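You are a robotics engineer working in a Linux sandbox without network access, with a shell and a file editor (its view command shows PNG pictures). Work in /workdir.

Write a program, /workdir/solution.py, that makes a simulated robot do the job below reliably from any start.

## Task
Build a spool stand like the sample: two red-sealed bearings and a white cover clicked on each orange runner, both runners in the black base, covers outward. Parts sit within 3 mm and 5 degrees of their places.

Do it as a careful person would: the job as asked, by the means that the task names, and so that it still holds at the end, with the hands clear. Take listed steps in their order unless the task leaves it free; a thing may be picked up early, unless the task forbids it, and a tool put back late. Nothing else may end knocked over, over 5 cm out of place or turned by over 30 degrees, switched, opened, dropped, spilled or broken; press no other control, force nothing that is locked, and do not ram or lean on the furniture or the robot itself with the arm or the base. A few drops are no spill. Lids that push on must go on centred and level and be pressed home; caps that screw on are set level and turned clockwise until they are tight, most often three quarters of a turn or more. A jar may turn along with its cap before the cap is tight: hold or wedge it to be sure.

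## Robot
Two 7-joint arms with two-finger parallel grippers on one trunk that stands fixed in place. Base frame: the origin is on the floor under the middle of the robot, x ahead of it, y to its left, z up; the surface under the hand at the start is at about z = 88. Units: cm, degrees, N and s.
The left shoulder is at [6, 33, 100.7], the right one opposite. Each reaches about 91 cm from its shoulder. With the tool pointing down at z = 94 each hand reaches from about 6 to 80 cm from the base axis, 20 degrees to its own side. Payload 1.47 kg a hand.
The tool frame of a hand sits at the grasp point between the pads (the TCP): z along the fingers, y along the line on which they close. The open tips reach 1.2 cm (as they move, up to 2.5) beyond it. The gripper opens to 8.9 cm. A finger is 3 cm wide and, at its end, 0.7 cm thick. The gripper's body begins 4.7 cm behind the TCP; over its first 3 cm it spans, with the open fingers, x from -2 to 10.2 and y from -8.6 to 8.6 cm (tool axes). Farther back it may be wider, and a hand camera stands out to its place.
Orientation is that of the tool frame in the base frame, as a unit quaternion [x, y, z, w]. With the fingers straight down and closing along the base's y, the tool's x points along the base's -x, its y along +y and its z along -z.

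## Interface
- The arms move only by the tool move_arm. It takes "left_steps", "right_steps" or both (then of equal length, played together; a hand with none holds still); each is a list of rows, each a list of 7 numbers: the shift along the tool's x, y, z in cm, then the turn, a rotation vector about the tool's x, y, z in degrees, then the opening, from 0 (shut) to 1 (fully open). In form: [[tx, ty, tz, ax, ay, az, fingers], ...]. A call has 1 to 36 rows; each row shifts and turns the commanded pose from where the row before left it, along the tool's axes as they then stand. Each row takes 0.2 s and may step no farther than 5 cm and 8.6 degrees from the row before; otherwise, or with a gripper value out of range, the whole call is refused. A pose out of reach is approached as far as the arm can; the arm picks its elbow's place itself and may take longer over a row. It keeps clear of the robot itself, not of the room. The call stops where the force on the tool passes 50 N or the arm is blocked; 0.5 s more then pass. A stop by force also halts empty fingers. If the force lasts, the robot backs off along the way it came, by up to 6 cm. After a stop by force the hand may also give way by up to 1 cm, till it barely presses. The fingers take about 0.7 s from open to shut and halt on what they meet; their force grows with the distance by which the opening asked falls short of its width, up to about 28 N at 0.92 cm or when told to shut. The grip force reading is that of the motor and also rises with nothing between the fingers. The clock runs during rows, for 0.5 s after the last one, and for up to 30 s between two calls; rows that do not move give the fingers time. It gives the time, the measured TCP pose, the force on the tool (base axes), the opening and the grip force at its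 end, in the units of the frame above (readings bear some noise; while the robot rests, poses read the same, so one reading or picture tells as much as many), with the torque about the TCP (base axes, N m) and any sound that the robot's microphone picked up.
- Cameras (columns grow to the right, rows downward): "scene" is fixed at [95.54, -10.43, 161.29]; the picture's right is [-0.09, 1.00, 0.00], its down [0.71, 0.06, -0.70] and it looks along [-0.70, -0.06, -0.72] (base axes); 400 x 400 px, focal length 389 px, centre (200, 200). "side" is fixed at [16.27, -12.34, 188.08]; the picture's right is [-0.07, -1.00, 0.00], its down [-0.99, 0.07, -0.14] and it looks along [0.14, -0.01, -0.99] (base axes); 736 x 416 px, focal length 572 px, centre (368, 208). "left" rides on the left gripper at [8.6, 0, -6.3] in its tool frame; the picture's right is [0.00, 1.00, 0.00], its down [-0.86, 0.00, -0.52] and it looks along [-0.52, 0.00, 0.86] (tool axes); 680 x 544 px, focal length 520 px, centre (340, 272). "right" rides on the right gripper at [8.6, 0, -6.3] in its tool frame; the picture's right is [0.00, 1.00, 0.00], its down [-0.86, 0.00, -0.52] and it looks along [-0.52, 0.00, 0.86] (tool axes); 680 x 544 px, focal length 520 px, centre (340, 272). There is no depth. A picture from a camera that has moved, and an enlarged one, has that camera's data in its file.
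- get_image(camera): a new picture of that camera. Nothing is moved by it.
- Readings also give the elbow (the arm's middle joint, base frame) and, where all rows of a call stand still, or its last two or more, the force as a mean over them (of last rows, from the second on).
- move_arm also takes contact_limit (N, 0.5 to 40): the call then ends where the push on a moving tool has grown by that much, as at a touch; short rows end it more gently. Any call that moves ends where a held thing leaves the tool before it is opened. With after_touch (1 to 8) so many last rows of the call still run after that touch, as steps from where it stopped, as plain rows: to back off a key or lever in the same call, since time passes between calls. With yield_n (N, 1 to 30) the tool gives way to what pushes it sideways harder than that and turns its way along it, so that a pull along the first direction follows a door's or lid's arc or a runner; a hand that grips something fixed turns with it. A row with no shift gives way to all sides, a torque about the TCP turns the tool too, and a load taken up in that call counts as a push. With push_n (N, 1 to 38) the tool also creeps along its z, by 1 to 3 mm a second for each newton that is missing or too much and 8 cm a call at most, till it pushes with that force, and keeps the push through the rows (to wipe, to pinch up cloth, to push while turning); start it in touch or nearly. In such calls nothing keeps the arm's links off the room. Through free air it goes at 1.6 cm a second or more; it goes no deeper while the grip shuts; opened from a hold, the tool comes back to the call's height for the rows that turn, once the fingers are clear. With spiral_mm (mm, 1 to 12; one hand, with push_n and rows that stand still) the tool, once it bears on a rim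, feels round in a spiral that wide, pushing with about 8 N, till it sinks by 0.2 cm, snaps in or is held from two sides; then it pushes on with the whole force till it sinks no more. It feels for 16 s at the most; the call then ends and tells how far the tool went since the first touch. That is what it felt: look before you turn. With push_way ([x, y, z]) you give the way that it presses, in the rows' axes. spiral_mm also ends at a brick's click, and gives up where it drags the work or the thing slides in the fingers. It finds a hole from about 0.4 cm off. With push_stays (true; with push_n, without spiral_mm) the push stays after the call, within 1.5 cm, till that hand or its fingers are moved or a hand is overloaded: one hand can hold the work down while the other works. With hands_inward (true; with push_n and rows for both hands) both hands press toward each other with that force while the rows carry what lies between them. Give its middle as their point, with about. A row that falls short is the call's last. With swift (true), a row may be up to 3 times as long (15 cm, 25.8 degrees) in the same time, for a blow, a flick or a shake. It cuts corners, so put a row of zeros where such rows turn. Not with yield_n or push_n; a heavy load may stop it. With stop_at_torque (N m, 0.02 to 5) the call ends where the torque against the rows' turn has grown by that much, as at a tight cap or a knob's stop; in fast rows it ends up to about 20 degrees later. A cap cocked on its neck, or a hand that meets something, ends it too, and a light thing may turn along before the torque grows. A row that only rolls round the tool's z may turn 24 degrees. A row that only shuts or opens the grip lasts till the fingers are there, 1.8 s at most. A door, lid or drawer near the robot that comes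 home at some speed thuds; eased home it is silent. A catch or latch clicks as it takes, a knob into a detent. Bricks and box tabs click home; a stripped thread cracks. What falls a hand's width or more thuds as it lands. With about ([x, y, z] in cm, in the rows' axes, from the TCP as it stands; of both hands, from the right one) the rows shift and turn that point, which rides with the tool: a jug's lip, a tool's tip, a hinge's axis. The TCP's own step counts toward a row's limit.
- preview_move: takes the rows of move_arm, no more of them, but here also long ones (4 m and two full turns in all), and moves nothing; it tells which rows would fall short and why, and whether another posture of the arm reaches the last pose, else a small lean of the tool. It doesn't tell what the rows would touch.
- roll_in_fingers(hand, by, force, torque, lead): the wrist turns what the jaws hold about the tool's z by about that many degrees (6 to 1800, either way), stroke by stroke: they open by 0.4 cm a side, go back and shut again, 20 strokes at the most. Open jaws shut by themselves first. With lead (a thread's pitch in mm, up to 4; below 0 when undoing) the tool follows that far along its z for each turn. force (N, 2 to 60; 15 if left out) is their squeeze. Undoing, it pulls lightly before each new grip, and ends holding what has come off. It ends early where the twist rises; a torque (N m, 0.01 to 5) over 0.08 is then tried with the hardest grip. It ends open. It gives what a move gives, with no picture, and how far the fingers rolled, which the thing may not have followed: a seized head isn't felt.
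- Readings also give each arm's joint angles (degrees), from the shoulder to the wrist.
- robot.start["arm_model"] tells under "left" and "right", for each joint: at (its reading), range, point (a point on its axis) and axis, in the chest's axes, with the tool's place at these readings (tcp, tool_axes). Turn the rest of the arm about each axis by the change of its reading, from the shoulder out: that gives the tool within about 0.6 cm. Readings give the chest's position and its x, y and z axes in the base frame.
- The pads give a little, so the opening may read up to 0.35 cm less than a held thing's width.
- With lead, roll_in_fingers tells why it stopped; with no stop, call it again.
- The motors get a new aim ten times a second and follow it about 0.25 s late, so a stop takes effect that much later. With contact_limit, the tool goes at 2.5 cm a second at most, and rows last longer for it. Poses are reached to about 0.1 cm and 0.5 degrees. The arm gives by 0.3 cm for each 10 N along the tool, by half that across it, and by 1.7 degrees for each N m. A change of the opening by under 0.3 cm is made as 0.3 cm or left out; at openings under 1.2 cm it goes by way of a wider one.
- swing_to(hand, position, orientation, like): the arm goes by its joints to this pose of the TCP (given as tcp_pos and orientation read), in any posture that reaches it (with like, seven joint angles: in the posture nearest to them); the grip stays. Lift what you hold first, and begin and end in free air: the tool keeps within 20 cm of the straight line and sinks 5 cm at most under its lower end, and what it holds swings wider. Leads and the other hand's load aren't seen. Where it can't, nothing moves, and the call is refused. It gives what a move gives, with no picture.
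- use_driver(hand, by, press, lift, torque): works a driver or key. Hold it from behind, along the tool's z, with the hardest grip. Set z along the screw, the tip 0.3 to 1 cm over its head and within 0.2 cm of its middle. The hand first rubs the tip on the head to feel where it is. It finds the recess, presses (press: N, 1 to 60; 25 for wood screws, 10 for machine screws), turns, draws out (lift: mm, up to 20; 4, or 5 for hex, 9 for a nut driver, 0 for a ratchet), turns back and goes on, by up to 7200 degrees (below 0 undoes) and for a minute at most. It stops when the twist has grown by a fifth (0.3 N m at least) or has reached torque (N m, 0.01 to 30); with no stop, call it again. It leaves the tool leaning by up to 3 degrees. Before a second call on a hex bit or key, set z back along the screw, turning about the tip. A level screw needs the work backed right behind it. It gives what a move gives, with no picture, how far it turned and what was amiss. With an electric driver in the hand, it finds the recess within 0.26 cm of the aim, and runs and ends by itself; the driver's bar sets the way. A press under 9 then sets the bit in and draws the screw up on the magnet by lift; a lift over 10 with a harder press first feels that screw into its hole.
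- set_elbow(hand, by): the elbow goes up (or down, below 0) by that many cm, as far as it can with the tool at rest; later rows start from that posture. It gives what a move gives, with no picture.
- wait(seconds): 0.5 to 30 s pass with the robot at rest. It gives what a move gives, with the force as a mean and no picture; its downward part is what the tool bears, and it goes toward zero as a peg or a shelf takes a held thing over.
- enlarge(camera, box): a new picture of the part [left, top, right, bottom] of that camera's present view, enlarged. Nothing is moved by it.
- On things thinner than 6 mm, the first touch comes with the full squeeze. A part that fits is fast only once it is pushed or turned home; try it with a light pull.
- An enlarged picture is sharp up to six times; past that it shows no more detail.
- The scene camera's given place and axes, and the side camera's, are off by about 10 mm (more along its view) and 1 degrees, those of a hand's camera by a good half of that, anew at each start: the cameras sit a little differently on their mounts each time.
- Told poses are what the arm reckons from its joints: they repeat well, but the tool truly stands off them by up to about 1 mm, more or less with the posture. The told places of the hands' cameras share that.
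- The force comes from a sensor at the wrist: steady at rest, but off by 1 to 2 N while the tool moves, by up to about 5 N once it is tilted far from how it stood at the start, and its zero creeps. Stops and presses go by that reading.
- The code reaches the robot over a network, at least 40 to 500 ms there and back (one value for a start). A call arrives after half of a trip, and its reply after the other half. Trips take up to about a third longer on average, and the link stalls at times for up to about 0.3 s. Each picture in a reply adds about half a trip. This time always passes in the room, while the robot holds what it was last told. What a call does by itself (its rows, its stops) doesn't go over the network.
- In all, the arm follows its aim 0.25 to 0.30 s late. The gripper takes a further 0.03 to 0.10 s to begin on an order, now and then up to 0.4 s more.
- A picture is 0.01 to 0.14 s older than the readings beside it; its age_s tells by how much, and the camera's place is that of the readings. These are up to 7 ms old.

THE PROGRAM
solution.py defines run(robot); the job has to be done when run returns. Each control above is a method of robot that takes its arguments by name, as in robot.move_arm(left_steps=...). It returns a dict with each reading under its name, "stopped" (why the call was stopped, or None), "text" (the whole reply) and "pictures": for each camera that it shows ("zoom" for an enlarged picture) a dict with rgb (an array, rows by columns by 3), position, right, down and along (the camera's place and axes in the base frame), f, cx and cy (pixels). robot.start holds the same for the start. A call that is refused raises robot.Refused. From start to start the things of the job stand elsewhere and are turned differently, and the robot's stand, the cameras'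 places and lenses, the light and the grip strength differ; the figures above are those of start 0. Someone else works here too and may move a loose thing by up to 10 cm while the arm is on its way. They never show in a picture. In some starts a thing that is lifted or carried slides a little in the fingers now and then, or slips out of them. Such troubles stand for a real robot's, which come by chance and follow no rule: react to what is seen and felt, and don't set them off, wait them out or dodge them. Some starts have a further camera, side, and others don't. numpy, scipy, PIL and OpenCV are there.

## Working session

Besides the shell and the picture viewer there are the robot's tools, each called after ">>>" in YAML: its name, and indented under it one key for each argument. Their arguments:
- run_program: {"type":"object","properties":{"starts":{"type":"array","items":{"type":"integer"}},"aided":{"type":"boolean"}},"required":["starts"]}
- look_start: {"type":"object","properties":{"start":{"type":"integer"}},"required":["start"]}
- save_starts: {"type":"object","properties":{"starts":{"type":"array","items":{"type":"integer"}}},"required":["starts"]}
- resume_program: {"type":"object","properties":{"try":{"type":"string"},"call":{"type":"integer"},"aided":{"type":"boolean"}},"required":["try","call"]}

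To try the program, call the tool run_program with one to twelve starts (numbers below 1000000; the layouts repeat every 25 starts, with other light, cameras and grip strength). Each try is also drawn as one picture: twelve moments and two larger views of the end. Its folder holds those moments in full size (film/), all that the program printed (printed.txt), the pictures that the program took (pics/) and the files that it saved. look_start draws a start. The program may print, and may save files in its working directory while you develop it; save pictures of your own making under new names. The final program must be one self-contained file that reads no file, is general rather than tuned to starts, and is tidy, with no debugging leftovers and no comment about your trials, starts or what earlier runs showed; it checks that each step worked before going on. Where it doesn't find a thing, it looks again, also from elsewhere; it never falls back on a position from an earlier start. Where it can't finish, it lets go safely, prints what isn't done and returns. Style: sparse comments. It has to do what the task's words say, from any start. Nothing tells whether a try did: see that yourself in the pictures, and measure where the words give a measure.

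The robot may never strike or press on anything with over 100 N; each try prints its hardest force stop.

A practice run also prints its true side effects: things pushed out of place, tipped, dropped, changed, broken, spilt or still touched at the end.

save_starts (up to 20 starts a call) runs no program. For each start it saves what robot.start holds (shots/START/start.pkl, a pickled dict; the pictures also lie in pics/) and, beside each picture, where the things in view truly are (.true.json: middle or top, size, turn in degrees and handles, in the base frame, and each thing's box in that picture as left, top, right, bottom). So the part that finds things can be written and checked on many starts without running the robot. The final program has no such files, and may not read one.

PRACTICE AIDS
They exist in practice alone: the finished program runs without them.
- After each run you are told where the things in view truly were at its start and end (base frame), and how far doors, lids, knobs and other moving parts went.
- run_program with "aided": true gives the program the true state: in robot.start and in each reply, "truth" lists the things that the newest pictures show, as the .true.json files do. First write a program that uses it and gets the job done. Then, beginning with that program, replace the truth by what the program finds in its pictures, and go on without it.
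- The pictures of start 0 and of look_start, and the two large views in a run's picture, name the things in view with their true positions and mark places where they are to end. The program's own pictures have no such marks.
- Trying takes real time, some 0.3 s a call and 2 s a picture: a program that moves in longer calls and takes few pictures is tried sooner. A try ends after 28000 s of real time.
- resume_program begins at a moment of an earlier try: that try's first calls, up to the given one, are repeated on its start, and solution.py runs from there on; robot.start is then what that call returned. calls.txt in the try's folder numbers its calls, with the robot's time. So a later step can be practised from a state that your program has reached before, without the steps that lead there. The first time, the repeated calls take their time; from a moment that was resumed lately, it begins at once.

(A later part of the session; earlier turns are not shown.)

>>> run_program:
  starts: [1002,1009,1011,1012,1013,1014,1015,1016,1020,1021,1022,1023]
  aided: true

```text
start 1002: the program ran to its end; ended at 642 s after 362 calls; force stops 0; side effects: none; picture: runs/018_start1002/film.png
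truly, at the start (base frame, cm): stand base middle [53.0, -19.1, 88.7], turned -1.0 degrees; runner middle [33.6, 19.6, 89.1], turned -127.0 degrees; red-sealed bearing middle [33.7, -18.5, 88.3], turned 28.0 degrees; red-sealed bearing middle [49.3, 2.9, 88.3], turned 44.0 degrees; runner middle [45.4, 13.3, 89.1], turned -108.0 degrees; red-sealed bearing middle [39.6, -18.3, 88.3], turned 5.0 degrees; red-sealed bearing middle [39.1, 2.9, 88.3], turned 96.0 degrees; runner cover middle [42.4, -3.9, 88.5], turned -7.0 degrees; runner cover middle [57.8, -6.5, 88.5], turned -3.0 degrees; sample stand middle [39.6, -39.4, 90.8], turned -146.0 degrees; spares case latch middle [60.6, 22.0, 96.5], slid to 0.0 (shut 0.0, open 2.6); spares case lid middle [66.6, 17.7, 97.7], turned to -0.0 degrees (shut 0.0, open 96.0); spares case middle [66.4, 17.9, 92.4], turned -125.0 degrees
truly, at the end (base frame, cm): stand base middle [49.0, -15.8, 88.7], turned 1.0 degrees; runner middle [49.0, -17.9, 90.8], turned 0.0 degrees; red-sealed bearing middle [44.8, -13.7, 92.4], turned -179.0 degrees; red-sealed bearing middle [53.2, -18.0, 92.4], turned -180.0 degrees; runner middle [49.0, -13.8, 90.8], turned -179.0 degrees; red-sealed bearing middle [53.2, -13.7, 92.4], turned -180.0 degrees; red-sealed bearing middle [44.8, -18.1, 92.4], turned 0.0 degrees; runner cover middle [49.0, -19.0, 91.3], turned 0.0 degrees; runner cover middle [49.0, -12.7, 91.3], turned -179.0 degrees; sample stand middle [39.6, -39.4, 90.8], turned -146.0 degrees; blue plug middle [34.7, 49.9, 88.5], turned -90.0 degrees; spares case lid middle [66.6, 17.7, 97.7], turned to -0.0 degrees (shut 0.0, open 96.0)
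truly, parts that move: spares case latch slides from 0 (shut) to 26 (open) mm: 0 at the start, 0 to 0 on the way, 0 at the end; spares case lid turns from 0 (shut) to 96 (open) degrees: -0 at the start, -0 to -0 on the way, -0 at the end; lower lamp neck turns from -60 (shut) to 60 (open) degrees: 0 at the start, 0 to 0 on the way, 0 at the end; printer door turns from 0 (shut) to 100 (open) degrees: 57.1 at the start, 57.1 to 57.1 on the way, 57.1 at the end; black screwdriver trigger slides from 0 (shut) to 5 (open) mm: -0 at the start, -0 to -0 on the way, -0 at the end
Setback: a bearing slipped out of the left hand.
Setback: a cover slipped out of the left hand.
Setback: a runner slipped out of the right hand.
Setback: a base slipped out of the right hand.
JUDGE [[0.07, 0.07], [0.12, 0.07], [0.08, 0.14, 0.13, 0.09]]
calls 361 cpu 78 overhang -1.4

start 1009: the program ran to its end; ended at 728 s after 354 calls; force stops 0; side effects: none; picture: runs/018_start1009/film.png
truly, at the start (base frame, cm): stand base middle [51.2, -6.5, 88.7], turned 57.0 degrees; runner middle [35.4, 15.9, 89.1], turned 73.0 degrees; red-sealed bearing middle [37.4, -10.1, 88.3], turned 62.0 degrees; red-sealed bearing middle [38.7, -3.6, 88.3], turned -101.0 degrees; runner middle [47.6, 13.6, 89.1], turned -75.0 degrees; red-sealed bearing middle [38.0, 1.2, 88.3], turned 158.0 degrees; red-sealed bearing middle [57.0, -19.0, 88.3], turned 125.0 degrees; runner cover middle [34.2, -24.8, 88.5], turned -73.0 degrees; runner cover middle [45.4, -25.1, 88.5], turned 116.0 degrees; sample stand middle [47.0, -41.9, 90.8], turned -125.0 degrees; spares case latch middle [60.6, 22.0, 96.5], slid to 0.0 (shut 0.0, open 2.6); spares case lid middle [66.6, 17.7, 97.7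], turned to -0.0 degrees (shut 0.0, open 96.0); spares case middle [66.4, 17.9, 92.4], turned -125.0 degrees; printed pulley middle [69.5, -26.2, 88.5], turned -90.0 degrees; printer door middle [79.3, 2.9, 105.3], turned to 57.1 degrees (shut 0.0, open 100.0); printed pulley middle [71.0, -22.0, 88.5], turned -90.0 degrees
truly, at the end (base frame, cm): stand base middle [51.3, -6.4, 88.7], turned 58.0 degrees; runner middle [49.6, -5.3, 90.8], turned -122.0 degrees; red-sealed bearing middle [50.9, -11.2, 92.4], turned 58.0 degrees; red-sealed bearing middle [51.7, -1.7, 92.4], turned 58.0 degrees; runner middle [53.1, -7.5, 90.8], turned 58.0 degrees; red-sealed bearing middle [47.3, -8.8, 92.4], turned -122.0 degrees; red-sealed bearing middle [55.4, -4.1, 92.4], turned -122.0 degrees; runner cover middle [48.7, -4.8, 91.3], turned -122.0 degrees; runner cover middle [54.0, -8.1, 91.3], turned 58.0 degrees; sample stand middle [47.0, -41.9, 90.8], turned -125.0 degrees; spares case latch middle [60.6, 22.0, 96.5], slid to 0.0 (shut 0.0, open 2.6); spares case lid middle [66.6, 17.7, 97.7], turned to -0.0 degrees (shut 0.0, open 96.0)
truly, parts that move: spares case latch slides from 0 (shut) to 26 (open) mm: 0 at the start, 0 to 0 on the way, 0 at the end; spares case lid turns from 0 (shut) to 96 (open) degrees: -0 at the start, -0 to -0 on the way, -0 at the end; printer door turns from 0 (shut) to 100 (open) degrees: 57.1 at the start, 57.1 to 57.1 on the way, 57.1 at the end; upper lamp neck turns from -25 (shut) to 25 (open) degrees: 0 at the start, 0 to 0 on the way, 0 at the end; left belt tension knob turns from 0 (shut) to 180 (open) degrees: 180 at the start, 180 to 180 on the way, 180 at the end; black screwdriver trigger slides from 0 (shut) to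 5 (open) mm: -0 at the start, -0 to -0 on the way, -0 at the end
Setback: a runner slipped out of the left hand.
Setback: a bearing slipped out of the left hand.
Setback: a bearing has moved.
Setback: a cover slipped out of the right hand.
Setback: a runner slipped out of the left hand.
Setback: a runner has moved.
JUDGE [[0.05, 0.07], [0.07, 0.1], [0.1, 0.05, 0.08, 0.15]]
calls 353 cpu 83 overhang -0.4

start 1011: the program ran to its end; ended at 727 s after 360 calls; force stops 0; side effects: none; picture: runs/018_start1011/film.png
truly, at the start (base frame, cm): stand base middle [65.3, -12.3, 88.7], turned -87.0 degrees; runner middle [49.3, 12.4, 89.1], turned 23.0 degrees; red-sealed bearing middle [60.3, 8.0, 88.3], turned -135.0 degrees; red-sealed bearing middle [65.5, 4.6, 88.3], turned -111.0 degrees; runner middle [50.6, -1.0, 89.1], turned -102.0 degrees; red-sealed bearing middle [52.3, -15.0, 88.3], turned 30.0 degrees; red-sealed bearing middle [74.2, -11.6, 88.3], turned -60.0 degrees; runner cover middle [50.5, -30.1, 88.5], turned 53.0 degrees; runner cover middle [66.8, -27.5, 88.5], turned 175.0 degrees; spares case latch middle [75.6, 17.0, 96.5], slid to 0.0 (shut 0.0, open 2.6); blue plug middle [49.7, 44.9, 88.5], turned -90.0 degrees
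truly, at the end (base frame, cm): stand base middle [65.5, -12.3, 88.7], turned -87.0 degrees; runner middle [67.6, -12.1, 90.8], turned 93.0 degrees; red-sealed bearing middle [68.0, -16.3, 92.4], turned -87.0 degrees; red-sealed bearing middle [63.1, -8.2, 92.4], turned 93.0 degrees; runner middle [63.5, -12.4, 90.8], turned -87.0 degrees; red-sealed bearing middle [67.5, -7.9, 92.4], turned 93.0 degrees; red-sealed bearing middle [63.6, -16.6, 92.4], turned 93.0 degrees; runner cover middle [68.6, -12.1, 91.3], turned 93.0 degrees; runner cover middle [62.4, -12.4, 91.3], turned -87.0 degrees; blue plug middle [49.7, 44.9, 88.5], turned -90.0 degrees; sample stand middle [58.9, -46.8, 90.8], turned -116.0 degrees
truly, parts that move: spares case latch slides from 0 (shut) to 26 (open) mm: 0 at the start, 0 to 0 on the way, 0 at the end; printer door turns from 0 (shut) to 100 (open) degrees: 57.1 at the start, 57.1 to 57.1 on the way, 57.1 at the end; spares case lid turns from 0 (shut) to 96 (open) degrees: -0 at the start, -0 to -0 on the way, -0 at the end; black screwdriver trigger slides from 0 (shut) to 5 (open) mm: -0 at the start, -0 to -0 on the way, -0 at the end
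Setback: a bearing slipped out of the right hand.
Setback: a cover slipped out of the right hand.
Setback: a cover has moved.
Setback: a runner slipped out of the right hand.
JUDGE [[0.11, 0.06], [0.06, 0.07], [0.17, 0.06, 0.12, 0.06]]
calls 359 cpu 78 overhang -0.8

start 1012: the program ran to its end; ended at 621 s after 352 calls; force stops 0; side effects: none; picture: runs/018_start1012/film.png
truly, at the start (base frame, cm): stand base middle [77.3, -16.0, 88.7], turned 125.0 degrees; runner middle [53.7, 10.1, 89.1], turned -75.0 degrees; red-sealed bearing middle [58.1, -6.7, 88.3], turned 3.0 degrees; red-sealed bearing middle [51.1, -5.9, 88.3], turned -178.0 degrees; runner middle [64.3, 5.0, 89.1], turned -116.0 degrees; red-sealed bearing middle [70.6, -32.1, 88.3], turned 117.0 degrees; red-sealed bearing middle [64.1, -5.9, 88.3], turned 72.0 degrees; runner cover middle [55.2, -15.8, 88.5], turned -169.0 degrees; runner cover middle [59.3, -30.1, 88.5], turned -114.0 degrees
truly, at the end (base frame, cm): stand base middle [65.2, -17.8, 88.7], turned 127.0 degrees; runner middle [66.9, -16.5, 90.8], turned 126.0 degrees; red-sealed bearing middle [64.5, -13.1, 92.4], turned 127.0 degrees; red-sealed bearing middle [69.5, -19.9, 92.4], turned -54.0 degrees; runner middle [63.6, -19.0, 90.8], turned -53.0 degrees; red-sealed bearing middle [66.0, -22.4, 92.4], turned 127.0 degrees; red-sealed bearing middle [61.0, -15.7, 92.4], turned 127.0 degrees; runner cover middle [67.7, -15.9, 91.3], turned 126.0 degrees; runner cover middle [62.7, -19.6, 91.3], turned -53.0 degrees; blue plug middle [54.7, 44.9, 88.5], turned -90.0 degrees
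truly, parts that move: printer door turns from 0 (shut) to 100 (open) degrees: 57.1 at the start, 57.1 to 57.1 on the way, 57.1 at the end; spares case latch slides from 0 (shut) to 26 (open) mm: 0 at the start, 0 to 0 on the way, 0 at the end; spares case lid turns from 0 (shut) to 96 (open) degrees: -0 at the start, -0 to -0 on the way, -0 at the end
Setback: a bearing slipped out of the left hand.
Setback: a cover slipped out of the right hand.
Setback: a runner slipped out of the left hand.
Setback: a base slipped out of the right hand.
JUDGE [[0.1, 0.06], [0.06, 0.08], [0.14, 0.07, 0.08, 0.08]]
calls 351 cpu 64 overhang -0.0

start 1013: the program ran to its end; ended at 676 s after 362 calls; force stops 0; side effects: none; picture: runs/018_start1013/film.png
truly, at the start (base frame, cm): stand base middle [69.2, -8.4, 88.7], turned -59.0 degrees; runner middle [52.8, 10.7, 89.1], turned -50.0 degrees; red-sealed bearing middle [58.3, -7.3, 88.3], turned -62.0 degrees; red-sealed bearing middle [57.3, -0.7, 88.3], turned 63.0 degrees; runner middle [66.6, 7.2, 89.1], turned -48.0 degrees; red-sealed bearing middle [55.4, -14.7, 88.3], turned -50.0 degrees; red-sealed bearing middle [49.3, -9.8, 88.3], turned -150.0 degrees; runner cover middle [55.9, -23.6, 88.5], turned -91.0 degrees; runner cover middle [69.4, -23.0, 88.5], turned 8.0 degrees
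truly, at the end (base frame, cm): stand base middle [63.4, -11.7, 88.7], turned -59.0 degrees; runner middle [65.2, -10.7, 90.8], turned 121.0 degrees; red-sealed bearing middle [63.2, -7.0, 92.4], turned 120.0 degrees; red-sealed bearing middle [67.4, -14.2, 92.4], turned 121.0 degrees; runner middle [61.6, -12.8, 90.8], turned -59.0 degrees; red-sealed bearing middle [63.7, -16.4, 92.4], turned -59.0 degrees; red-sealed bearing middle [59.3, -9.2, 92.4], turned 121.0 degrees; runner cover middle [66.1, -10.2, 91.3], turned 121.0 degrees; runner cover middle [60.7, -13.3, 91.3], turned -59.0 degrees; blue plug middle [54.7, 49.9, 88.5], turned -90.0 degrees; sample stand middle [62.6, -38.0, 90.8], turned -139.0 degrees
truly, parts that move: spares case latch slides from 0 (shut) to 26 (open) mm: 0 at the start, 0 to 0 on the way, 0 at the end; spares case lid turns from 0 (shut) to 96 (open) degrees: -0 at the start, -0 to -0 on the way, -0 at the end; printer door turns from 0 (shut) to 100 (open) degrees: 57.1 at the start, 57.1 to 57.1 on the way, 57.1 at the end
Setback: a bearing slipped out of the right hand.
Setback: a cover slipped out of the right hand.
Setback: a cover has moved.
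Setback: a runner slipped out of the left hand.
Setback: a runner slipped out of the left hand.
Setback: a base slipped out of the right hand.
JUDGE [[0.08, 0.07], [0.11, 0.06], [0.14, 0.05, 0.06, 0.1]]
calls 361 cpu 65 overhang 0.8

start 1014: the program ran to its end; ended at 572 s after 298 calls; force stops 0; side effects: none; picture: runs/018_start1014/film.png
truly, at the start (base frame, cm): stand base middle [59.1, -8.2, 88.7], turned -3.0 degrees; runner middle [37.0, -0.7, 89.1], turned -104.0 degrees; red-sealed bearing middle [29.9, 12.1, 88.3], turned -54.0 degrees; red-sealed bearing middle [42.2, -31.0, 88.3], turned -40.0 degrees; runner middle [47.9, 0.7, 89.1], turned -81.0 degrees; red-sealed bearing middle [44.8, -18.9, 88.3], turned 104.0 degrees; red-sealed bearing middle [49.6, -9.5, 88.3], turned 141.0 degrees; runner cover middle [32.9, -28.3, 88.5], turned 99.0 degrees; runner cover middle [57.1, -21.3, 88.5], turned 39.0 degrees; spares case latch middle [60.6, 22.0, 96.5], slid to 0.0 (shut 0.0, open 2.6); spares case lid middle [66.6, 17.7, 97.7], turned to -0.0 degrees (shut 0.0, open 96.0); sample stand middle [50.4, -38.4, 90.8], turned -90.0 degrees; spares case middle [66.4, 17.9, 92.4], turned -125.0 degrees
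truly, at the end (base frame, cm): stand base middle [59.2, -8.0, 88.7], turned -2.0 degrees; runner middle [59.2, -6.0, 90.8], turned 178.0 degrees; red-sealed bearing middle [63.4, -6.0, 92.4], turned 178.0 degrees; red-sealed bearing middle [63.3, -10.3, 92.4], turned 178.0 degrees; runner middle [59.1, -10.1, 90.8], turned -2.0 degrees; red-sealed bearing middle [54.9, -10.0, 92.4], turned 178.0 degrees; red-sealed bearing middle [55.1, -5.8, 92.4], turned 178.0 degrees; runner cover middle [59.3, -4.9, 91.3], turned 178.0 degrees; runner cover middle [59.1, -11.1, 91.3], turned -2.0 degrees; sample stand middle [50.4, -38.4, 90.8], turned -90.0 degrees; spares case latch middle [60.6, 22.0, 96.5], slid to 0.0 (shut 0.0, open 2.6); spares case lid middle [66.6, 17.7, 97.7], turned to -0.0 degrees (shut 0.0, open 96.0)
truly, parts that move: spares case latch slides from 0 (shut) to 26 (open) mm: 0 at the start, 0 to 0 on the way, 0 at the end; spares case lid turns from 0 (shut) to 96 (open) degrees: -0 at the start, -0 to -0 on the way, -0 at the end; upper lamp neck turns from -25 (shut) to 25 (open) degrees: 0 at the start, 0 to 0 on the way, 0 at the end; printer door turns from 0 (shut) to 100 (open) degrees: 57.1 at the start, 57.1 to 57.1 on the way, 57.1 at the end; black screwdriver trigger slides from 0 (shut) to 5 (open) mm: -0 at the start, -0 to -0 on the way, -0 at the end; lamp key slides from 0 (shut) to 2 (open) mm: -0 at the start, -0 to -0 on the way, -0 at the end
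Setback: a bearing slipped out of the right hand.
Setback: the left hand missed a bearing.
Setback: a cover slipped out of the right hand.
JUDGE [[0.09, 0.07], [0.04, 0.04], [0.1, 0.06, 0.05, 0.11]]
calls 297 cpu 61 overhang -0.2

start 1015: the program ran to its end; ended at 473 s after 319 calls; force stops 0; side effects: none; picture: runs/018_start1015/film.png
truly, at the start (base frame, cm): stand base middle [71.0, -17.5, 88.7], turned -25.0 degrees; runner middle [49.3, -2.0, 89.1], turned 116.0 degrees; red-sealed bearing middle [57.1, -9.7, 88.3], turned -14.0 degrees; red-sealed bearing middle [51.4, -20.6, 88.3], turned 94.0 degrees; runner middle [59.6, 0.4, 89.1], turned -87.0 degrees; red-sealed bearing middle [65.4, -7.0, 88.3], turned 28.0 degrees; red-sealed bearing middle [66.5, -31.3, 88.3], turned 120.0 degrees; runner cover middle [50.4, -33.6, 88.5], turned -103.0 degrees; runner cover middle [60.9, -32.7, 88.5], turned -93.0 degrees; spares case latch middle [75.6, 12.0, 96.5], slid to 0.0 (shut 0.0, open 2.6); spares case lid middle [81.6, 7.7, 97.7], turned to -0.0 degrees (shut 0.0, open 96.0); spares case middle [81.4, 7.9, 92.4], turned -125.0 degrees; blue plug middle [49.6, 39.9, 88.5], turned -90.0 degrees
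truly, at the end (base frame, cm): stand base middle [71.0, -17.5, 88.7], turned -25.0 degrees; runner middle [49.2, -2.0, 89.1], turned 116.0 degrees; red-sealed bearing middle [49.5, -6.5, 89.2], turned 48.0 degrees; red-sealed bearing middle [45.9, 1.1, 89.2], turned 55.0 degrees; runner middle [50.6, -13.7, 89.1], turned -135.0 degrees; red-sealed bearing middle [54.7, -12.0, 89.2], turned 79.0 degrees; red-sealed bearing middle [48.8, -17.9, 89.2], turned 26.0 degrees; runner cover middle [48.7, -2.2, 90.2], turned 116.0 degrees; runner cover middle [51.0, -14.1, 90.2], turned -135.0 degrees; blue plug middle [49.6, 39.9, 88.5], turned -90.0 degrees; sample stand middle [64.3, -50.6, 90.8], turned -130.0 degrees
truly, parts that move: spares case latch slides from 0 (shut) to 26 (open) mm: 0 at the start, 0 to 0 on the way, 0 at the end; spares case lid turns from 0 (shut) to 96 (open) degrees: -0 at the start, -0 to -0 on the way, -0 at the end
Setback: a bearing slipped out of the right hand.
Setback: a cover slipped out of the right hand.
Setback: a runner cannot be found.
Setback: a runner cannot be found.
Setback: a bearing cannot be found.
Setback: a bearing cannot be found.
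Setback: a bearing cannot be found.
Setback: a bearing cannot be found.
Setback: a bearing cannot be found.
Setback: a bearing cannot be found.
Setback: a bearing cannot be found.
Setback: a bearing cannot be found.
Not finished, as the work no longer gets on: 1 bearing(s) not mounted, 1 cover(s) not mounted, 2 runner(s) not mounted.
JUDGE [[26.51, 20.4], [26.73, 19.73], [20.22, 26.91, 13.29, 17.77]]
calls 318 cpu 42 overhang 2.1

start 1016: the program ran to its end; ended at 96 s after 44 calls; force stops 0; side effects: none; picture: runs/018_start1016/film.png
truly, at the start (base frame, cm): stand base middle [55.4, -5.8, 88.7], turned -178.0 degrees; runner middle [35.0, 7.5, 89.1], turned 51.0 degrees; red-sealed bearing middle [44.9, -3.9, 88.3], turned -177.0 degrees; red-sealed bearing middle [39.2, -7.8, 88.3], turned 49.0 degrees; runner middle [47.4, 15.2, 89.1], turned -79.0 degrees; red-sealed bearing middle [37.9, -17.1, 88.3], turned -8.0 degrees; red-sealed bearing middle [33.4, -10.6, 88.3], turned 29.0 degrees; runner cover middle [40.5, -26.7, 88.5], turned -93.0 degrees; runner cover middle [49.1, -17.8, 88.5], turned 122.0 degrees; spares case latch middle [60.6, 22.0, 96.5], slid to 0.0 (shut 0.0, open 2.6); sample stand middle [42.6, -41.6, 90.8], turned -129.0 degrees; spares case lid middle [66.6, 17.7, 97.7], turned to -0.0 degrees (shut 0.0, open 96.0); spares case middle [66.4, 17.9, 92.4], turned -125.0 degrees; printed pulley middle [69.5, -26.2, 88.5], turned -90.0 degrees; printer door middle [79.3, 2.9, 105.3], turned to 57.1 degrees (shut 0.0, open 100.0); blue plug middle [34.6, 49.9, 88.5], turned -90.0 degrees
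truly, at the end (base frame, cm): stand base middle [55.4, -5.8, 88.7], turned -178.0 degrees; runner middle [35.0, 7.5, 89.1], turned 51.0 degrees; red-sealed bearing middle [44.9, -3.9, 88.3], turned -177.0 degrees; red-sealed bearing middle [39.2, -7.8, 88.3], turned 49.0 degrees; runner middle [47.4, 15.2, 89.1], turned -79.0 degrees; red-sealed bearing middle [37.9, -17.1, 88.3], turned -8.0 degrees; red-sealed bearing middle [33.4, -10.6, 88.3], turned 29.0 degrees; runner cover middle [40.5, -26.7, 88.5], turned -93.0 degrees; runner cover middle [49.1, -17.8, 88.5], turned 122.0 degrees; sample stand middle [42.6, -41.6, 90.8], turned -129.0 degrees; blue plug middle [34.6, 49.9, 88.5], turned -90.0 degrees; spares case latch middle [60.6, 22.0, 96.5], slid to 0.0 (shut 0.0, open 2.6); spares case lid middle [66.6, 17.7, 97.7], turned to -0.0 degrees (shut 0.0, open 96.0)
truly, parts that move: spares case latch slides from 0 (shut) to 26 (open) mm: 0 at the start, 0 to 0 on the way, 0 at the end; spares case lid turns from 0 (shut) to 96 (open) degrees: -0 at the start, -0 to -0 on the way, -0 at the end; printer door turns from 0 (shut) to 100 (open) degrees: 57.1 at the start, 57.1 to 57.1 on the way, 57.1 at the end
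Not finished, as the left camera could not be calibrated: nothing has been assembled.
JUDGE [[23.29, 20.61], [23.46, 11.33], [7.47, 12.76, 16.64, 18.51]]
calls 43 cpu 13 overhang -0.7

start 1020: the program ran to its end; ended at 775 s after 406 calls; force stops 0; side effects: none; picture: runs/018_start1020/film.png
truly, at the start (base frame, cm): stand base middle [70.2, -13.6, 88.7], turned -139.0 degrees; runner middle [51.9, 22.5, 89.1], turned -28.0 degrees; red-sealed bearing middle [60.6, -2.0, 88.3], turned -63.0 degrees; red-sealed bearing middle [51.8, 4.2, 88.3], turned 118.0 degrees; runner middle [60.4, 9.1, 89.1], turned -72.0 degrees; red-sealed bearing middle [54.9, -2.5, 88.3], turned 76.0 degrees; red-sealed bearing middle [67.1, -26.1, 88.3], turned -46.0 degrees; runner cover middle [50.4, -26.2, 88.5], turned -83.0 degrees; runner cover middle [57.0, -23.7, 88.5], turned -86.0 degrees; spares case latch middle [75.6, 22.0, 96.5], slid to 0.0 (shut 0.0, open 2.6); spares case lid middle [81.6, 17.7, 97.7], turned to -0.0 degrees (shut 0.0, open 96.0); sample stand middle [53.2, -41.2, 90.8], turned -130.0 degrees; spares case middle [81.4, 17.9, 92.4], turned -125.0 degrees; printer door middle [94.3, 2.9, 105.3], turned to 57.1 degrees (shut 0.0, open 100.0)
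truly, at the end (base frame, cm): stand base middle [65.2, -18.1, 88.7], turned -139.0 degrees; runner middle [66.6, -19.6, 90.8], turned 41.0 degrees; red-sealed bearing middle [67.0, -13.7, 92.4], turned -139.0 degrees; red-sealed bearing middle [69.9, -17.0, 92.4], turned -139.0 degrees; runner middle [63.9, -16.5, 90.8], turned -139.0 degrees; red-sealed bearing middle [63.6, -22.5, 92.4], turned 41.0 degrees; red-sealed bearing middle [60.7, -19.2, 92.4], turned -139.0 degrees; runner cover middle [63.2, -15.7, 91.3], turned -139.0 degrees; runner cover middle [67.3, -20.4, 91.3], turned 41.0 degrees; sample stand middle [53.2, -41.2, 90.8], turned -130.0 degrees; blue plug middle [49.6, 49.9, 88.5], turned -90.0 degrees
truly, parts that move: spares case latch slides from 0 (shut) to 26 (open) mm: 0 at the start, 0 to 0 on the way, 0 at the end; spares case lid turns from 0 (shut) to 96 (open) degrees: -0 at the start, -0 to -0 on the way, -0 at the end; printer door turns from 0 (shut) to 100 (open) degrees: 57.1 at the start, 57.1 to 57.1 on the way, 57.1 at the end
Setback: a runner slipped out of the left hand.
Setback: a bearing slipped out of the right hand.
Setback: a cover slipped out of the right hand.
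Setback: a runner has moved.
Setback: a base slipped out of the right hand.
Setback: a runner slipped out of the right hand.
JUDGE [[0.08, 0.08], [0.08, 0.09], [0.06, 0.13, 0.18, 0.11]]
calls 405 cpu 76 overhang 0.1

start 1021: the program ran to its end; ended at 863 s after 491 calls; force stops 1, the hardest at 50 N; side effects: none; picture: runs/018_start1021/film.png
truly, at the start (base frame, cm): stand base middle [81.3, -6.0, 88.7], turned 104.0 degrees; runner middle [55.7, 11.1, 89.1], turned 81.0 degrees; red-sealed bearing middle [54.0, -20.7, 88.3], turned -108.0 degrees; red-sealed bearing middle [51.2, -6.3, 88.3], turned 175.0 degrees; runner middle [64.7, 8.2, 89.1], turned -80.0 degrees; red-sealed bearing middle [65.1, -6.0, 88.3], turned -57.0 degrees; red-sealed bearing middle [68.9, -14.6, 88.3], turned -18.0 degrees; runner cover middle [57.8, -14.3, 88.5], turned -175.0 degrees; runner cover middle [65.4, -24.2, 88.5], turned 170.0 degrees; sample stand middle [61.1, -38.2, 90.8], turned -98.0 degrees
truly, at the end (base frame, cm): stand base middle [81.3, -6.0, 88.7], turned 104.0 degrees; runner middle [55.4, 11.1, 89.1], turned 85.0 degrees; red-sealed bearing middle [54.0, -20.7, 88.3], turned -108.0 degrees; red-sealed bearing middle [53.4, 7.0, 89.2], turned 27.0 degrees; runner middle [51.3, -10.3, 89.1], turned 16.0 degrees; red-sealed bearing middle [54.1, 15.4, 89.2], turned -142.0 degrees; red-sealed bearing middle [68.9, -14.6, 88.3], turned -18.0 degrees; runner cover middle [54.9, 11.1, 90.2], turned 85.0 degrees; runner cover middle [65.4, -24.2, 88.5], turned 170.0 degrees; blue plug middle [54.7, 49.9, 88.5], turned -90.0 degrees; sample stand middle [61.1, -38.2, 90.8], turned -98.0 degrees
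truly, parts that move: spares case latch slides from 0 (shut) to 26 (open) mm: 0 at the start, 0 to 0 on the way, 0 at the end; spares case lid turns from 0 (shut) to 96 (open) degrees: -0 at the start, -0 to -0 on the way, -0 at the end; printer door turns from 0 (shut) to 100 (open) degrees: 57.1 at the start, 57.1 to 57.1 on the way, 57.1 at the end
Setback: a runner slipped out of the right hand.
Setback: a bearing slipped out of the left hand.
Setback: a cover slipped out of the right hand.
Setback: a runner slipped out of the left hand.
Setback: a runner slipped out of the left hand.
Not finished, as the work no longer gets on: 2 bearing(s) not mounted, 1 cover(s) not mounted, 2 runner(s) not mounted.
JUDGE [[29.73, 28.32], [29.45, 21.88], [28.41, 26.73, 30.15, 12.71]]
calls 490 cpu 73 overhang 0.0

start 1022: the program ran to its end; ended at 778 s after 390 calls; force stops 1, the hardest at 50 N; side effects: none; picture: runs/018_start1022/film.png
truly, at the start (base frame, cm): stand base middle [63.4, -5.4, 88.7], turned 93.0 degrees; runner middle [45.2, 1.5, 89.1], turned -56.0 degrees; red-sealed bearing middle [42.5, -17.1, 88.3], turned -26.0 degrees; red-sealed bearing middle [40.8, -29.0, 88.3], turned 121.0 degrees; runner middle [56.9, 14.0, 89.1], turned -106.0 degrees; red-sealed bearing middle [43.7, -8.5, 88.3], turned -9.0 degrees; red-sealed bearing middle [41.7, 11.5, 88.3], turned -118.0 degrees; runner cover middle [65.1, -21.1, 88.5], turned 94.0 degrees; runner cover middle [52.7, -22.3, 88.5], turned -50.0 degrees; spares case latch middle [70.6, 22.0, 96.5], slid to 0.0 (shut 0.0, open 2.6); sample stand middle [51.1, -42.3, 90.8], turned -119.0 degrees; spares case lid middle [76.6, 17.7, 97.7], turned to -0.0 degrees (shut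 0.0, open 96.0)
truly, at the end (base frame, cm): stand base middle [63.3, -5.5, 88.7], turned 94.0 degrees; runner middle [61.2, -5.6, 90.8], turned -86.0 degrees; red-sealed bearing middle [65.8, -9.5, 92.4], turned 94.0 degrees; red-sealed bearing middle [65.2, -1.1, 92.4], turned -86.0 degrees; runner middle [65.4, -5.3, 90.8], turned 94.0 degrees; red-sealed bearing middle [60.7, -1.5, 92.4], turned 94.0 degrees; red-sealed bearing middle [61.3, -9.8, 92.4], turned -86.0 degrees; runner cover middle [66.4, -5.3, 91.3], turned 94.0 degrees; runner cover middle [60.1, -5.7, 91.3], turned -86.0 degrees; sample stand middle [51.1, -42.3, 90.8], turned -119.0 degrees; blue plug middle [44.7, 49.9, 88.5], turned -90.0 degrees
truly, parts that move: spares case latch slides from 0 (shut) to 26 (open) mm: 0 at the start, 0 to 0 on the way, 0 at the end; spares case lid turns from 0 (shut) to 96 (open) degrees: -0 at the start, -0 to -0 on the way, -0 at the end; printer door turns from 0 (shut) to 100 (open) degrees: 57.1 at the start, 57.1 to 57.1 on the way, 57.1 at the end
Setback: a bearing slipped out of the right hand.
Setback: the bearing cannot be made out in the fingers.
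Setback: a runner slipped out of the left hand.
Setback: a cover slipped out of the right hand.
Setback: a cover has moved.
JUDGE [[0.08, 0.08], [0.04, 0.12], [0.1, 0.08, 0.18, 0.17]]
calls 389 cpu 74 overhang -0.3

start 1023: the program ran to its end; ended at 517 s after 294 calls; force stops 0; side effects: none; picture: runs/018_start1023/film.png
truly, at the start (base frame, cm): stand base middle [70.7, -29.6, 88.7], turned -175.0 degrees; runner middle [50.5, -3.0, 89.1], turned 88.0 degrees; red-sealed bearing middle [55.2, -13.5, 88.3], turned -4.0 degrees; red-sealed bearing middle [56.5, 16.2, 88.3], turned -140.0 degrees; runner middle [62.9, 3.4, 89.1], turned -78.0 degrees; red-sealed bearing middle [56.9, -7.9, 88.3], turned 54.0 degrees; red-sealed bearing middle [57.5, -24.8, 88.3], turned -23.0 degrees; runner cover middle [66.2, -14.0, 88.5], turned -170.0 degrees; runner cover middle [54.9, -30.8, 88.5], turned -174.0 degrees; sample stand middle [59.9, -45.1, 90.8], turned -144.0 degrees; spares case latch middle [75.6, 17.0, 96.5], slid to 0.0 (shut 0.0, open 2.6)
truly, at the end (base frame, cm): stand base middle [70.8, -29.7, 88.7], turned -175.0 degrees; runner middle [70.6, -27.7, 90.8], turned -175.0 degrees; red-sealed bearing middle [66.4, -27.9, 92.4], turned -175.0 degrees; red-sealed bearing middle [66.8, -32.3, 92.4], turned -175.0 degrees; runner middle [71.0, -31.8, 90.8], turned 5.0 degrees; red-sealed bearing middle [74.8, -27.2, 92.4], turned -175.0 degrees; red-sealed bearing middle [75.2, -31.5, 92.4], turned 5.0 degrees; runner cover middle [70.5, -26.6, 91.3], turned -175.0 degrees; runner cover middle [71.1, -32.9, 91.3], turned 5.0 degrees; blue plug middle [49.7, 44.9, 88.5], turned -90.0 degrees; sample stand middle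 [59.9, -45.1, 90.8], turned -144.0 degrees
truly, parts that move: spares case latch slides from 0 (shut) to 26 (open) mm: 0 at the start, 0 to 0 on the way, 0 at the end; printer door turns from 0 (shut) to 100 (open) degrees: 57.1 at the start, 57.1 to 57.1 on the way, 57.1 at the end; spares case lid turns from 0 (shut) to 96 (open) degrees: -0 at the start, -0 to -0 on the way, -0 at the end
Setback: a bearing slipped out of the right hand.
Setback: a cover slipped out of the right hand.
Setback: a runner slipped out of the left hand.
JUDGE [[0.06, 0.07], [0.05, 0.12], [0.06, 0.1, 0.05, 0.06]]
calls 293 cpu 59 overhang -0.4
```

```bash
cd /workdir && ls runs | grep 018 && wc -l src/*.py && cat lg.sh && cat build.sh
```

```text
018_start1002
018_start1009
018_start1011
018_start1012
018_start1013
018_start1014
018_start1015
018_start1016
018_start1020
018_start1021
018_start1022
018_start1023
  239 src/a_geom.py
  341 src/b_vision.py
  322 src/c_arm.py
  168 src/d_table.py
  460 src/e_job.py
  421 src/f_build.py
  103 src/z_dev.py
 2054 total
#!/bin/bash
# lg.sh run pattern before after [occurrence]
f=$(ls -d /workdir/runs/$1*/ | tail -1)log.txt
n=$(grep -n -- "$2" $f | sed -n "${5:-1}p" | cut -d: -f1)
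sed -n "$((n>$3?n-$3:1)),$((n+$4))p" $f | sed 's/move_ //; s/  */ /g; s/; the commanded.*//; s/ F\[[-0-1., ]*\]//' | cut -c1-${W:-160}
#!/bin/bash
cd /workdir
if [ "$1" = final ]; then cat src/[a-y]_*.py > solution.py; else cat src/[a-z]_*.py > solution.py; fi
python3 -m py_compile solution.py
```

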